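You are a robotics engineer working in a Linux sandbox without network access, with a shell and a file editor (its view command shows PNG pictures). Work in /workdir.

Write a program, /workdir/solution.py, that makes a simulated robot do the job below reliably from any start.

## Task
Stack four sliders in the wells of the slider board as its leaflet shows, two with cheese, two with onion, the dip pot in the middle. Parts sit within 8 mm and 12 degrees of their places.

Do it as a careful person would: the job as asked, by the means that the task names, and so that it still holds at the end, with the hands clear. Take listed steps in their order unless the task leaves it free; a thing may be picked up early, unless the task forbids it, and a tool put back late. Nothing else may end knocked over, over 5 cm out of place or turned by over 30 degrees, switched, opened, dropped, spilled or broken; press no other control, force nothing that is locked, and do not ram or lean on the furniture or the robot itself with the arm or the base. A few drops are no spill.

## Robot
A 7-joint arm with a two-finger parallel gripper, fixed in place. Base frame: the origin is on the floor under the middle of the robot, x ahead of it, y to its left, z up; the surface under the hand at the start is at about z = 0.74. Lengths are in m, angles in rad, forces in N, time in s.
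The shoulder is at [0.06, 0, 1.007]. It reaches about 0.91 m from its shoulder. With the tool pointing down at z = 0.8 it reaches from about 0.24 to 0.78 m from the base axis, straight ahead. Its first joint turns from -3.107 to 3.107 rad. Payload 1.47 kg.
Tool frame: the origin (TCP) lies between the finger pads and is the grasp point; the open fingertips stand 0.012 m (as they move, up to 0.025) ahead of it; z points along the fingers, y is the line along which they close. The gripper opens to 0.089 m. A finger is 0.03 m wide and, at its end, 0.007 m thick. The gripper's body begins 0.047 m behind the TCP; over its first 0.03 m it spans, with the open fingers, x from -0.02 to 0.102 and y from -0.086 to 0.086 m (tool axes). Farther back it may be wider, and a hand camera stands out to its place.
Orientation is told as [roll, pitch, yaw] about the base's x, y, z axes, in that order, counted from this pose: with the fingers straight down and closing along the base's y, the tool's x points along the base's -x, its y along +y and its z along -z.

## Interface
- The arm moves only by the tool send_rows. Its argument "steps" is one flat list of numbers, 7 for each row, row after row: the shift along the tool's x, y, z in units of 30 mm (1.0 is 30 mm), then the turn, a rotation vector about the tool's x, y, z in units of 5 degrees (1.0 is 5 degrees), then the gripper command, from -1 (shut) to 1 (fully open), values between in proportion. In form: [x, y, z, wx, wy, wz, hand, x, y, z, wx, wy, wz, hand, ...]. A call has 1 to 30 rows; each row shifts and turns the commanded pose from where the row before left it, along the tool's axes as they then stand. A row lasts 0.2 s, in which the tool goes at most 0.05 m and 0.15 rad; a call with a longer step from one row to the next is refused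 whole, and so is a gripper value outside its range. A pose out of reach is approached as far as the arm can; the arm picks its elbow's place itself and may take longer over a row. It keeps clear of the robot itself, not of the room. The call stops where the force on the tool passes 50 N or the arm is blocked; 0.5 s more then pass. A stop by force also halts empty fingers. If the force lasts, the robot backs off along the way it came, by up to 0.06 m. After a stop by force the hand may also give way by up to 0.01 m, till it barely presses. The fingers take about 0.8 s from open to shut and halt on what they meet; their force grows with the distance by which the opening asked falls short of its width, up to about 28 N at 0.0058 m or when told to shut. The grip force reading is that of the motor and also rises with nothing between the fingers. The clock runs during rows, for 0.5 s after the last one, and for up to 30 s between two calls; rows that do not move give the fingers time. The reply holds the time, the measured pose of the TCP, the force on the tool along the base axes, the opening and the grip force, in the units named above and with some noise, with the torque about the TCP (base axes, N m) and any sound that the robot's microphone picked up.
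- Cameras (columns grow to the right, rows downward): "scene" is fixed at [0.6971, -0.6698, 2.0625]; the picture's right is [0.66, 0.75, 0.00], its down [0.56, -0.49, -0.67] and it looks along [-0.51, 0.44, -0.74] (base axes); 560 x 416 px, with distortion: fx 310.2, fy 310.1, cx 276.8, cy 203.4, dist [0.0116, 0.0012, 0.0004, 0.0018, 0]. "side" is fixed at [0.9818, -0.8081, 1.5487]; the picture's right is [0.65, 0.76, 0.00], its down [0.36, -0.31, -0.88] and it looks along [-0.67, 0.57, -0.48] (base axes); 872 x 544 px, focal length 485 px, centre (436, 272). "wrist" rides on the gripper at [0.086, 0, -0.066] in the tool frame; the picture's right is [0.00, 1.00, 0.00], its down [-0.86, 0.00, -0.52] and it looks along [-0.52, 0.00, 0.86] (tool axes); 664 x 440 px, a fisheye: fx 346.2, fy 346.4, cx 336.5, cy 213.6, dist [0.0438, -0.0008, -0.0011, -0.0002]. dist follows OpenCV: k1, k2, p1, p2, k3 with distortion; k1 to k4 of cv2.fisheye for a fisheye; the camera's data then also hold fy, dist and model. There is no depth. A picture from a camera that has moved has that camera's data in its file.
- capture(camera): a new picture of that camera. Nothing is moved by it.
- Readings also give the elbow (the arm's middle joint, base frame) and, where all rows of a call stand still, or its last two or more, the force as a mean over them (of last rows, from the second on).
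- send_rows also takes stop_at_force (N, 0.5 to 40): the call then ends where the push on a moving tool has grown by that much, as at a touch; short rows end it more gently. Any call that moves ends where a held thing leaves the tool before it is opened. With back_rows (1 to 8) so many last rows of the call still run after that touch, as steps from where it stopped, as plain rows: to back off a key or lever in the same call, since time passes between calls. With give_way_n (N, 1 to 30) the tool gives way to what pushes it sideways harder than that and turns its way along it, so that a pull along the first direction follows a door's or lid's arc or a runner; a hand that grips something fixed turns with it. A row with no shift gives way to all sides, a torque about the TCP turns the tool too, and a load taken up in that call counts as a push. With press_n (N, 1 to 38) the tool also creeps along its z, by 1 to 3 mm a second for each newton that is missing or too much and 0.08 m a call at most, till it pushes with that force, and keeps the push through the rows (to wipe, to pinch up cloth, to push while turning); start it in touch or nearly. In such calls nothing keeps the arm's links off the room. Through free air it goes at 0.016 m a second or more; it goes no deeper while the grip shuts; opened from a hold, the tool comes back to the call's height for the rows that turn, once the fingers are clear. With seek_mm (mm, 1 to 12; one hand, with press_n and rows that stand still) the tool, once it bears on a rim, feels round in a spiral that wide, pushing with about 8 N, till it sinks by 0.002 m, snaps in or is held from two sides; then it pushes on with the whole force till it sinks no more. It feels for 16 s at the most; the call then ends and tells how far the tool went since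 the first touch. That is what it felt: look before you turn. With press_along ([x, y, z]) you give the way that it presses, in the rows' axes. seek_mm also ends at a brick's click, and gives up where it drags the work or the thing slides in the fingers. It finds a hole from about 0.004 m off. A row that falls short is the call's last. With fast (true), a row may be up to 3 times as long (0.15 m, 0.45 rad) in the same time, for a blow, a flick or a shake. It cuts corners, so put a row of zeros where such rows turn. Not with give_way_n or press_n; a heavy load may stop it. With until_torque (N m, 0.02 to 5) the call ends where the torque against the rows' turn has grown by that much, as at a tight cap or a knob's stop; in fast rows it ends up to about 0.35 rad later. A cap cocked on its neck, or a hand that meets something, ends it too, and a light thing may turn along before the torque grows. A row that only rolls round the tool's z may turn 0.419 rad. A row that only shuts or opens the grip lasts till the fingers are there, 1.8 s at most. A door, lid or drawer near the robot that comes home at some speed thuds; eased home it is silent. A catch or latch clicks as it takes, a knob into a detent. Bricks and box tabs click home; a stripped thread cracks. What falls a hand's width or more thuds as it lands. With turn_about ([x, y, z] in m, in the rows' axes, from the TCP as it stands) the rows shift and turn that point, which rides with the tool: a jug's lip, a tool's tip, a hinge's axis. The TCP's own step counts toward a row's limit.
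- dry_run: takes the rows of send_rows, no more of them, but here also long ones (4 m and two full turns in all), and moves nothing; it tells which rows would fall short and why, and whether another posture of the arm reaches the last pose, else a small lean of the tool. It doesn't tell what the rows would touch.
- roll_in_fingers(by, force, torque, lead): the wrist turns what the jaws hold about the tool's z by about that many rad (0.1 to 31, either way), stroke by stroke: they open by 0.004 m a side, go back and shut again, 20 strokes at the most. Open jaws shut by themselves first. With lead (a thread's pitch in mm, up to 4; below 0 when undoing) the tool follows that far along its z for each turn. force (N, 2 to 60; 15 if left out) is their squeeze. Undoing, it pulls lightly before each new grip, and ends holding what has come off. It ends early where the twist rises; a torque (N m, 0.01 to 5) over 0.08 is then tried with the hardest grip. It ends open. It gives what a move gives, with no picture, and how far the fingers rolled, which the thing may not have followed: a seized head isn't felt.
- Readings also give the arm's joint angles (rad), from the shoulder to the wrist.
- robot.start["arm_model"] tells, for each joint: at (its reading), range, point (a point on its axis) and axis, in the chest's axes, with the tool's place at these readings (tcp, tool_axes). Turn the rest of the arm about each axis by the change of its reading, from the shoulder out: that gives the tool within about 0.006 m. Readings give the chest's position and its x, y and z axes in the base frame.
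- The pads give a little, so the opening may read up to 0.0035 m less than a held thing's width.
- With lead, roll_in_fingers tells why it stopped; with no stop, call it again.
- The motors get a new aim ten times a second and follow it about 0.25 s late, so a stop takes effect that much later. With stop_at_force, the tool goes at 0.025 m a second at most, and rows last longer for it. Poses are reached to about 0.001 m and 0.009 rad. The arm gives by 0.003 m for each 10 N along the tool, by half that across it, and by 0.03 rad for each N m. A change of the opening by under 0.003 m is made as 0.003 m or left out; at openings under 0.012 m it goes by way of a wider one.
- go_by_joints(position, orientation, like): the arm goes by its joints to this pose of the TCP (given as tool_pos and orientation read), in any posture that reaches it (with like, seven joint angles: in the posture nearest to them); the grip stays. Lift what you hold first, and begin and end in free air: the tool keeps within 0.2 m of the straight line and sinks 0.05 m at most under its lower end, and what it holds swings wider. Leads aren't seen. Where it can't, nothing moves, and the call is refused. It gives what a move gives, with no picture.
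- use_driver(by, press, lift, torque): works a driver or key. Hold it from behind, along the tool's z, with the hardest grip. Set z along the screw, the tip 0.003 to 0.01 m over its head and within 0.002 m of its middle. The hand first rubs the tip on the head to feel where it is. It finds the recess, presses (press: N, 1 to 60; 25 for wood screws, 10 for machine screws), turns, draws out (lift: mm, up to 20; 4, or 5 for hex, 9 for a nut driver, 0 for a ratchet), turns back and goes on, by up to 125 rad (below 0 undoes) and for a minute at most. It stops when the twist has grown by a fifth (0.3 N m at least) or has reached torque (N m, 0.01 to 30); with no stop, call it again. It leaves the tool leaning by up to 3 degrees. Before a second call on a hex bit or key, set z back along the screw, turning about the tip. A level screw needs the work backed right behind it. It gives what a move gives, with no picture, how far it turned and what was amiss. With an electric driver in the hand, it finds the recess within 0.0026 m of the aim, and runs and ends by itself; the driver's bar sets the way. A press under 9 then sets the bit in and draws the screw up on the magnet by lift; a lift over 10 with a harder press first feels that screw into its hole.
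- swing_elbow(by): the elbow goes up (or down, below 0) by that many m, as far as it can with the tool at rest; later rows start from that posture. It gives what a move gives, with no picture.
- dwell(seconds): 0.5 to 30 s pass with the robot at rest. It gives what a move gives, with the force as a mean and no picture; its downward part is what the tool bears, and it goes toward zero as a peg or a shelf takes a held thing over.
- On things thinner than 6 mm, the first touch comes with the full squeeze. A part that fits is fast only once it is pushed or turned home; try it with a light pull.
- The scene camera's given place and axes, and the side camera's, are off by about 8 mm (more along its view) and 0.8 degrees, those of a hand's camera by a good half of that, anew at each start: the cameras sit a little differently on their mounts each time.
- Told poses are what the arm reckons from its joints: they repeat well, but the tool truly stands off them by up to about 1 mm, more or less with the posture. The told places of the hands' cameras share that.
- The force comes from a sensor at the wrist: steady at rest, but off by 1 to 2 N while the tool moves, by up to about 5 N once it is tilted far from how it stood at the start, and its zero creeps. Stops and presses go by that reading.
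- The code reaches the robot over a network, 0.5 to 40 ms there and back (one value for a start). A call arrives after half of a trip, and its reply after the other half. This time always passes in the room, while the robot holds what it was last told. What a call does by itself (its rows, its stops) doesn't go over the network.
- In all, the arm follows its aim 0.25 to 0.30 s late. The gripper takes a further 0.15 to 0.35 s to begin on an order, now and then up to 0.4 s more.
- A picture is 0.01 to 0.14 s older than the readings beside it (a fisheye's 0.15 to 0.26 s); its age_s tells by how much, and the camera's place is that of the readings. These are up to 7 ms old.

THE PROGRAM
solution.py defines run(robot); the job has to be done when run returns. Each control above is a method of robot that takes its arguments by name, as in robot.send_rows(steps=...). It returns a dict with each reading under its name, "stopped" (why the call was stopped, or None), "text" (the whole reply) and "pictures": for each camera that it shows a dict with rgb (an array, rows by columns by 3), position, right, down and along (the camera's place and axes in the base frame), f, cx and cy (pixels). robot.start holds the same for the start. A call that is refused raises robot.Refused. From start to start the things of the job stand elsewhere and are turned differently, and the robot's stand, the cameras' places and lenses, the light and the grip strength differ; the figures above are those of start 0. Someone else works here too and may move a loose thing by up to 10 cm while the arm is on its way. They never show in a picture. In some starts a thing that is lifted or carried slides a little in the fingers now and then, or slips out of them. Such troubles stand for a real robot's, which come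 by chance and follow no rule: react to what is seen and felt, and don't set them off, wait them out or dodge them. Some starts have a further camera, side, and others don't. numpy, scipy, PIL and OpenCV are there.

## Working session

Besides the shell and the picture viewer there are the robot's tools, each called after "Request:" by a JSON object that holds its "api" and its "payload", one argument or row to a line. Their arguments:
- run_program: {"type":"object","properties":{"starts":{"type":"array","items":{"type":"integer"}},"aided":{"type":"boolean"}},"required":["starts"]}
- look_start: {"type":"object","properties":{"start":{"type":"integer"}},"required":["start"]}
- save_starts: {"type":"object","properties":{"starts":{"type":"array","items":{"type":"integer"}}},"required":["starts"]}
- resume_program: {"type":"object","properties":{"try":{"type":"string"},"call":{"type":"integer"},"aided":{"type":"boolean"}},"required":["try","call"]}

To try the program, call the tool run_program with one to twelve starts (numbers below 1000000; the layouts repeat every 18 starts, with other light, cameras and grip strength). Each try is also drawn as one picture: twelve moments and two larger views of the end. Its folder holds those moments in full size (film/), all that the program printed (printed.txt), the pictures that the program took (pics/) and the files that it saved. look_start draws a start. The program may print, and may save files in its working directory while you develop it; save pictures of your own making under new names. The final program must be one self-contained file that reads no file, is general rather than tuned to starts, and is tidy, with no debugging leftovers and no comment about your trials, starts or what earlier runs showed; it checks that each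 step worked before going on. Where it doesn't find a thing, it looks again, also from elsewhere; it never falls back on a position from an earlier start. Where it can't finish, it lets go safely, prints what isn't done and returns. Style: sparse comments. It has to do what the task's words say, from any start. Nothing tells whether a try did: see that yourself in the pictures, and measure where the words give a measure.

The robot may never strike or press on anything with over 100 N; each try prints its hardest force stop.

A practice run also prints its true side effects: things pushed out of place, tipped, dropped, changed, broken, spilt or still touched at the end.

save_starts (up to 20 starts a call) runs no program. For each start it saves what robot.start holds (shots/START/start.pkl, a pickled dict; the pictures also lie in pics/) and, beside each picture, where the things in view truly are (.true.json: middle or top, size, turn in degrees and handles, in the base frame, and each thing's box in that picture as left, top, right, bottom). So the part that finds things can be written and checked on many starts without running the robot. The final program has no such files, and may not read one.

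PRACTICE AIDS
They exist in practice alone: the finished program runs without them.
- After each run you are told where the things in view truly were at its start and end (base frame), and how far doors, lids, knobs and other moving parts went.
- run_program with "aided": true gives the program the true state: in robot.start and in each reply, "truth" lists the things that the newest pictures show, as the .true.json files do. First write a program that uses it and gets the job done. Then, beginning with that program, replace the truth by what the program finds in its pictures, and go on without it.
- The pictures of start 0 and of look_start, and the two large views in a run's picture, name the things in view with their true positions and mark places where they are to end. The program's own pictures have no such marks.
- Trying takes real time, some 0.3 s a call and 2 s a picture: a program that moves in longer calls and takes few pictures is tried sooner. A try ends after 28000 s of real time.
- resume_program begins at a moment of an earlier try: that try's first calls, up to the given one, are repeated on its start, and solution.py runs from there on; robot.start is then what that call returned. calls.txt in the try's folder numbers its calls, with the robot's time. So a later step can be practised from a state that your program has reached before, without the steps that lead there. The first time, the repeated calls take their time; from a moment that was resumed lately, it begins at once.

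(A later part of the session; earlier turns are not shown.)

```bash
cd /workdir; D=$(ls -d runs/* | tail -1); cat $D/printed.txt | cut -c1-260 | sed -E 's/(short [0-9.]+|dwell) t .* F /\1 /'; cat > mos.py <<'E'
import sys,pickle,cv2,numpy as np
L=pickle.load(open(sys.argv[1]+'/log.pkl','rb'))
idx=eval(sys.argv[2]) if len(sys.argv)>2 else range(len(L))
ims=[]
for i in idx:
    im=np.ascontiguousarray(L[i]['pic']['rgb'][:,:,::-1]); cv2.putText(im,f"{i} {L[i]['tag']}",(4,16),0,0.55,(0,255,0),1); ims.append(im)
n=3 if len(ims)>4 else 2
while len(ims)%n: ims.append(ims[0]*0)
cv2.imwrite('v/a.png',np.vstack([np.hstack(ims[i:i+n]) for i in range(0,len(ims),n)]))
E
python3 mos.py $D
```

```text
<class 'list'> [{'name': 'slider board', 'centre': [0.366, 0.451, 0.748], 'size': [0.18, 0.18, 0.017], 'yaw': -48.0, 'tilt': 0, 'foot_top_z': [0.74, 0.757]}]
bun base down t 7.4 [0.1636, 0.3249, 0.7643] [0.001, 0.002, -2.354] F [0.0, -0.2, 0.3] w 0.0699 gf 0.1 
  short 2.0 [0.2, 0.0, 0.6] w 0.0552 gf 2.4 
     dwell [0.2, 0.1, 0.6] w 0.0552 gf 2.3 
  short 3.0 [0.0, 0.3, 0.5] w 0.0552 gf 4.6 
     dwell [-0.2, 0.1, 0.6] w 0.0552 gf 3.6 
  short 4.0 [-0.2, 0.0, 0.5] w 0.0552 gf 5.3 
     dwell [0.0, 0.2, 0.6] w 0.0552 gf 4.7 
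  short 5.0 [-0.2, 0.1, 1.3] w 0.0548 gf 6.9 
     dwell [-0.2, 0.2, 1.4] w 0.0548 gf 7.3 
  short 6.0 [-0.2, 0.1, 1.4] w 0.0544 gf 10.4 
     dwell [0.0, 0.3, 1.5] w 0.0544 gf 10.2 
  lifted t 26.1 [0.163, 0.325, 0.805] [0.001, 0.002, -2.354] F [0.1, 0.1, 0.1] w 0.0544 gf 10.0 
[{'name': 'bun base', 'centre': [0.163, 0.325, 0.787], 'size': [0.056, 0.056, 0.016], 'yaw': 115.0, 'tilt': 0, 'foot_top_z': [0.779, 0.795]}]
bun top down t 33.5 [0.0343, 0.4982, 0.7679] [0.001, 0.002, -2.354] F [0.0, 0.3, 0.3] w 0.0703 gf 0.0 
  short 1.0 [0.1, 0.1, 0.5] w 0.0556 gf 0.6 
     dwell [0.1, 0.2, 0.1] w 0.0556 gf 0.1 
  short 2.0 [0.2, -0.1, 0.3] w 0.0615 gf 1.3 stopped in row 1: the held thing left the tool; the commanded pose is now the measured one
     dwell [0.3, 0.0, 0.4] w 0.0536 gf 22.0 
  short 3.0 [0.0, 0.1, 0.6] w 0.0552 gf 4.3 
     dwell [-0.1, 0.2, 0.6] w 0.0552 gf 4.7 
  short 4.0 [0.1, 0.0, 0.6] w 0.0552 gf 5.3 
     dwell [0.2, 0.2, 0.7] w 0.0552 gf 5.9 
  lifted t 49.2 [0.0344, 0.4982, 0.8082] [0.002, 0.0, -2.354] F [0.0, 0.1, -0.1] w 0.0552 gf 4.8 
[{'name': 'bun top', 'centre': [0.034, 0.498, 0.796], 'size': [0.056, 0.056, 0.025], 'yaw': 135.0, 'tilt': 0, 'foot_top_z': [0.784, 0.808]}]
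grilled patty down t 57.7 [0.3438, 0.1925, 0.7691] [0.002, -0.002, -2.354] F [0.1, 0.2, 0.0] w 0.0703 gf 0.2 
  short 0.0 [0.0, 0.2, 0.1] w 0.0565 gf 0.0 
     dwell [-0.2, 0.1, 0.0] w 0.0565 gf 0.1 
  short 1.0 [0.0, 0.0, 0.1] w 0.0556 gf 0.8 
     dwell [-0.1, 0.2, 0.3] w 0.0556 gf 0.4 
  short 2.0 [-0.1, 0.1, 0.1] w 0.0561 gf 1.5 stopped in row 1: the held thing left the tool; the commanded pose is now the measured one
     dwell [-0.1, 0.2, 0.5] w 0.0552 gf 2.3 
  short 3.0 [0.2, 0.0, 0.6] w 0.0548 gf 3.9 
     dwell [0.0, -0.2, 0.6] w 0.0548 gf 3.9 
  short 4.0 [-0.2, 0.1, 0.6] w 0.0544 gf 4.5 
     dwell [0.0, 0.2, 1.0] w 0.0544 gf 4.3 
  short 5.0 [-0.2, 0.1, 0.9] w 0.054 gf 6.6 
     dwell [-0.1, 0.0, 1.0] w 0.0544 gf 7.0 
  lifted t 80.8 [0.3439, 0.1928, 0.8098] [0.004, 0.0, -2.354] F [0.1, 0.1, -0.5] w 0.054 gf 6.1 
[{'name': 'grilled patty', 'centre': [0.343, 0.192, 0.79], 'size': [0.056, 0.056, 0.014], 'yaw': 137.0, 'tilt': 0, 'foot_top_z': [0.783, 0.797]}]
cheese square down t 87.3 [0.4048, 0.135, 0.7733] [0.002, -0.005, -2.323] F [-0.1, 0.2, 0.1] w 0.0584 gf 0.0 
  short 0.0 [0.0, 0.1, 0.3] w 0.0443 gf 0.0 
     dwell [0.1, 0.3, 0.3] w 0.0443 gf 0.1 
  short 1.0 [-0.1, -0.1, 0.4] w 0.0441 gf 0.7 
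     dwell [0.0, 0.1, 0.2] w 0.0441 gf 0.9 
  short 2.0 [0.0, 0.3, 0.4] w 0.0437 gf 4.6 
     dwell [0.0, 0.1, 0.5] w 0.0437 gf 3.7 
  short 3.0 [0.0, 0.0, 0.3] w 0.0433 gf 5.4 
     dwell [0.0, 0.1, 0.3] w 0.0433 gf 4.9 
  short 4.0 [-0.1, 0.2, 0.7] w 0.0433 gf 6.8 
     dwell [0.1, 0.2, 0.9] w 0.0433 gf 7.0 
  lifted t 106.2 [0.4051, 0.1346, 0.813] [0.002, -0.003, -2.323] F [0.1, 0.1, -0.1] w 0.0433 gf 7.4 
[{'name': 'cheese square', 'centre': [0.405, 0.134, 0.791], 'size': [0.044, 0.044, 0.005], 'yaw': -43.0, 'tilt': 0, 'foot_top_z': [0.788, 0.793]}]
onion slice down t 113.2 [0.5176, 0.2561, 0.7726] [-0.002, -0.004, -2.356] F [0.0, -0.2, -0.1] w 0.0636 gf 0.0 
  short 0.0 [0.3, 0.0, 0.1] w 0.0496 gf 0.0 
     dwell [0.2, 0.1, 0.2] w 0.0496 gf 0.0 
  short 1.0 [0.1, 0.0, 0.2] w 0.0491 gf 1.2 
     dwell [0.1, 0.0, 0.3] w 0.0491 gf 0.8 
  short 2.0 [0.2, 0.0, 0.3] w 0.0487 gf 1.3 
     dwell [0.0, 0.0, 0.6] w 0.0487 gf 1.3 
  short 3.0 [0.2, 0.0, -0.1] w 0.0483 gf 2.3 
     dwell [0.2, 0.2, 0.0] w 0.0481 gf 3.0 
  short 4.0 [0.1, 0.0, 0.3] w 0.0477 gf 3.7 
     dwell [0.2, 0.0, 0.5] w 0.0477 gf 4.1 
  lifted t 132.0 [0.5176, 0.2559, 0.8122] [0.007, -0.003, -2.356] F [0.1, 0.1, -0.3] w 0.0477 gf 3.0 
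[{'name': 'onion slice', 'centre': [0.517, 0.255, 0.792], 'size': [0.05, 0.05, 0.007], 'yaw': -34.0, 'tilt': 0, 'foot_top_z': [0.788, 0.795]}]
dip pot down t 139.7 [0.2373, 0.2223, 0.7767] [0.002, -0.001, -2.357] F [0.1, 0.0, -0.2] w 0.0504 gf 0.0 
  short 0.0 [0.0, 0.1, 0.1] w 0.0363 gf 0.1 
     dwell [0.1, 0.2, 0.2] w 0.0363 gf 0.0 
  short 1.0 [0.2, 0.1, 0.0] w 0.0353 gf 0.1 
     dwell [0.0, 0.1, 0.1] w 0.0353 gf 0.0 
  short 2.0 [0.2, 0.0, 0.1] w 0.0344 gf 0.4 
     dwell [0.0, 0.0, 0.0] w 0.0344 gf 0.3 
  short 3.0 [0.1, 0.1, 0.0] w 0.0344 gf 2.6 
     dwell [0.2, 0.1, 0.1] w 0.0344 gf 2.4 
  short 4.0 [0.2, 0.0, 0.3] w 0.0344 gf 5.5 
     dwell [0.3, 0.0, 0.1] w 0.0344 gf 5.2 
  lifted t 157.8 [0.2379, 0.2226, 0.8163] [0.002, -0.001, -2.357] F [0.2, 0.3, -0.5] w 0.0344 gf 5.1 
[{'name': 'dip pot', 'centre': [0.237, 0.222, 0.794], 'size': [0.036, 0.036, 0.03], 'yaw': -180.0, 'tilt': 0, 'foot_top_z': [0.779, 0.809]}]
```

View /workdir/v/a.png

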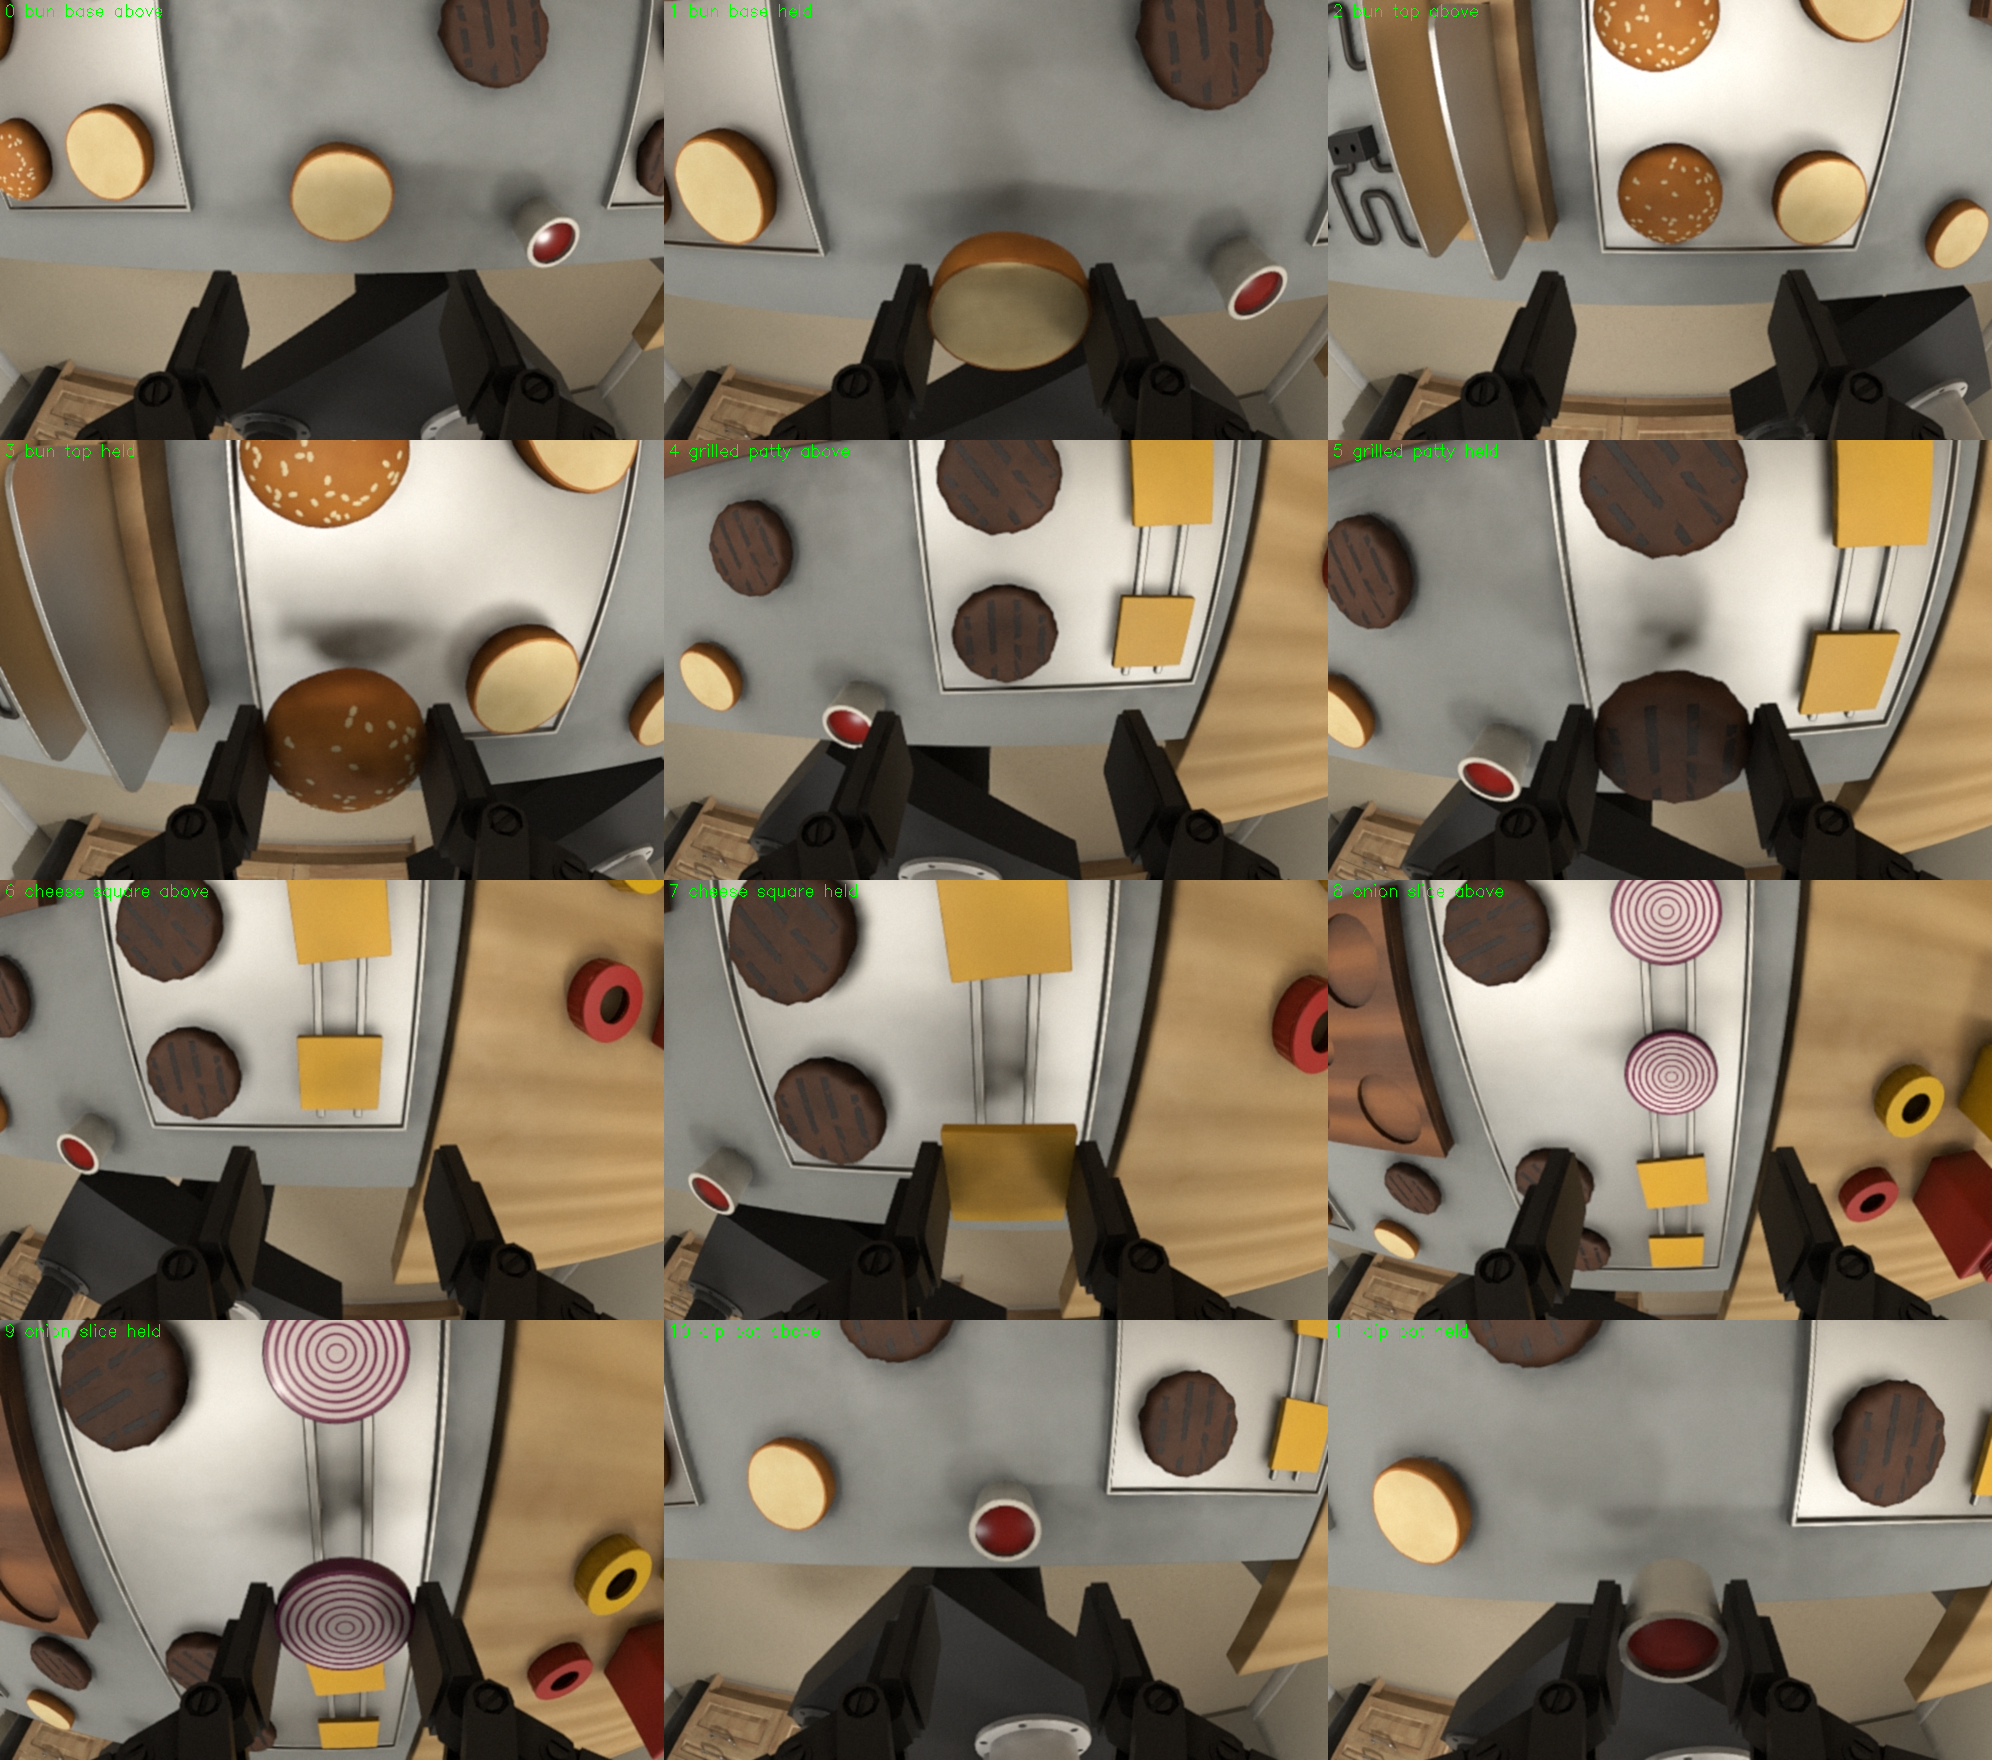

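```bash
cd /workdir; cat > base.py <<'E'
import numpy as np, pickle
from scipy.spatial.transform import Rotation as Rot
R0=np.diag([-1.,1,-1])
def Rz(a): return Rot.from_euler('z',a,degrees=True).as_matrix()
def tool(yaw,tilt=0): return Rz(yaw)@R0@Rot.from_euler('y',tilt,degrees=True).as_matrix()
def tip(w):
    y=0.035465-(0.0887-w)/2
    return 0.0123+np.sqrt(0.055**2-y*y)-0.042039
def az(p): return np.degrees(np.arctan2(p[1],p[0]-0.06))
def need(p):
    r=np.hypot(p[0]-0.06,p[1])
    for t in range(0,50):
        a=np.radians(t)
        if np.hypot(r-0.076*np.cos(a)-0.247*np.sin(a),p[2]+0.247*np.cos(a)-0.076*np.sin(a)-1.007)<0.635: return t
    return 50
class Arm:
    def __init__(s,robot): s.r=robot; s.hand=1.0; s.take(robot.start); s.q=np.array([*s.p,np.degrees(robot.start['orientation'][2]),0]); s.cR=s.R; s.log=[]
    def take(s,r):
        s.last=r; s.p=np.array(r['tool_pos']); s.R=Rot.from_euler('xyz',r['orientation']).as_matrix()@R0; return r
    def say(s,tag=''):
        r=s.last; print(tag,'t',r['time'],r['tool_pos'],r['orientation'],'F',r['contact_force'],'w',r['grip_width'],'gf',r['gripper_force'],r['stopped'] or '')
    def move(s,p,yaw=None,tilt=None,step=0.04,rest=0,**kw):
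        q=np.array([*p,s.q[3] if yaw is None else yaw,s.q[4] if tilt is None else tilt],float); d=q-s.q
        n=int(max(1,np.ceil(np.linalg.norm(d[:3])/step),np.ceil(np.linalg.norm(d[3:])/7.5)))
        rows=[]; C=s.cR
        for i in range(n):
            N=tool(*(s.q+d*(i+1)/n)[3:])
            rows.append([*(C.T@d[:3]/n/0.03),*(np.degrees(Rot.from_matrix(C.T@N).as_rotvec())/5),s.hand]); C=N
        rows+=[[0]*6+[s.hand]]*rest
        for i in range(0,len(rows),30):
            r=s.take(s.r.send_rows(steps=[float(x) for row in rows[i:i+30] for x in row],**kw))
            if r['stopped']: break
        if r['stopped']:
            s.q=s.q+d*((s.p-s.q[:3])@d[:3])/(d[:3]@d[:3]); s.cR=tool(*s.q[3:]); print('STOP',r['stopped'])
        else: s.q=q; s.cR=C
        if np.linalg.norm(s.p-s.q[:3])>0.002: print('OFF',s.p,s.q,r['text'])
        return r
    def grip(s,w,n=1):
        s.hand=float(np.clip(2*w/0.0887-1,-1,1))
        return s.take(s.r.send_rows(steps=([0]*6+[s.hand])*n))
    def pic(s,tag=''):
        c=s.r.capture(camera='wrist'); s.log.append(dict(tag=tag,pic=c['pictures']['wrist'],truth=c.get('truth'),p=s.p,R=s.R,w=s.last['grip_width'],j=s.last['joint angles'],q=s.q.copy())); return c
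    def save(s): pickle.dump(s.log,open('log.pkl','wb'))
E
python3 -c "
exec(open('base.py').read())
print(tool(-135,30))
import json
for s in range(18):
  T=json.load(open(f'shots/{s}/pics/000_wrist.true.json'))['things']; print(s,len(T),sum(t['name']=='onion slice' for t in T),sum(t['name']=='bun top' for t in T), end=' | ')
"
cat base.py > solution.py; cat >> solution.py <<'E'
def run(robot):
    a=Arm(robot)
    T=robot.start['truth']
    B=np.array(T[0]['centre'])
    def polar(r,z,deg): return np.array([0.06+r*np.cos(np.radians(deg)),r*np.sin(np.radians(deg)),z])
    A=az(a.p)
    a.move(polar(0.5,1.05,A),A-180,28,rest=2); a.pic('search'); print(a.last['joint angles'])
    A=az(B); e=np.array([np.cos(np.radians(A)),np.sin(np.radians(A)),0]); s=np.array([-e[1],e[0],0])
    for k in (-1,0,1):
        p=B+s*0.19*k-e*0.10; p[2]=1.0
        a.move(p,A-180,28,rest=2); a.pic('over'); print(a.last['joint angles'])
    for dy,t,z,back in ((0,25,0.87,0.02),(-80,0,0.89,0.04),(80,0,0.89,0.04)):
        p=B-e*back; p[2]=z
        y=A-180+dy
        if dy: p=p+Rz(y)@np.array([0.03,0,0])
        a.move(p,y,t,rest=2); a.pic('cal'); print(a.last['joint angles'])
    rng=np.random.default_rng(int(B[0]*1000)+int(robot.start['pictures']['scene']['f']))
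    for name in ('bun top','bun base','dip pot','grilled patty','onion slice','cheese square'):
        c=[t for t in T if t['name']==name]; t=c[rng.integers(len(c))]
        p=np.array(t['centre']); p[2]=0.86
        a.move(p,az(p)-180+rng.uniform(-20,20),max(need(p),20 if (p-B)@e>0.08 else 0),rest=2); a.pic(name)
    a.save()
E
```

```text
[[ 0.61237244  0.70710678  0.35355339]
 [ 0.61237244 -0.70710678  0.35355339]
 [ 0.5         0.         -0.8660254 ]]
0 16 1 3 | 1 16 1 3 | 2 16 1 3 | 3 16 1 3 | 4 16 1 3 | 5 16 1 3 | 6 16 1 3 | 7 16 1 3 | 8 16 1 3 | 9 16 1 3 | 10 16 1 3 | 11 16 1 3 | 12 16 1 3 | 13 16 1 3 | 14 16 1 3 | 15 16 1 3 | 16 16 1 3 | 17 16 1 3 | 
```

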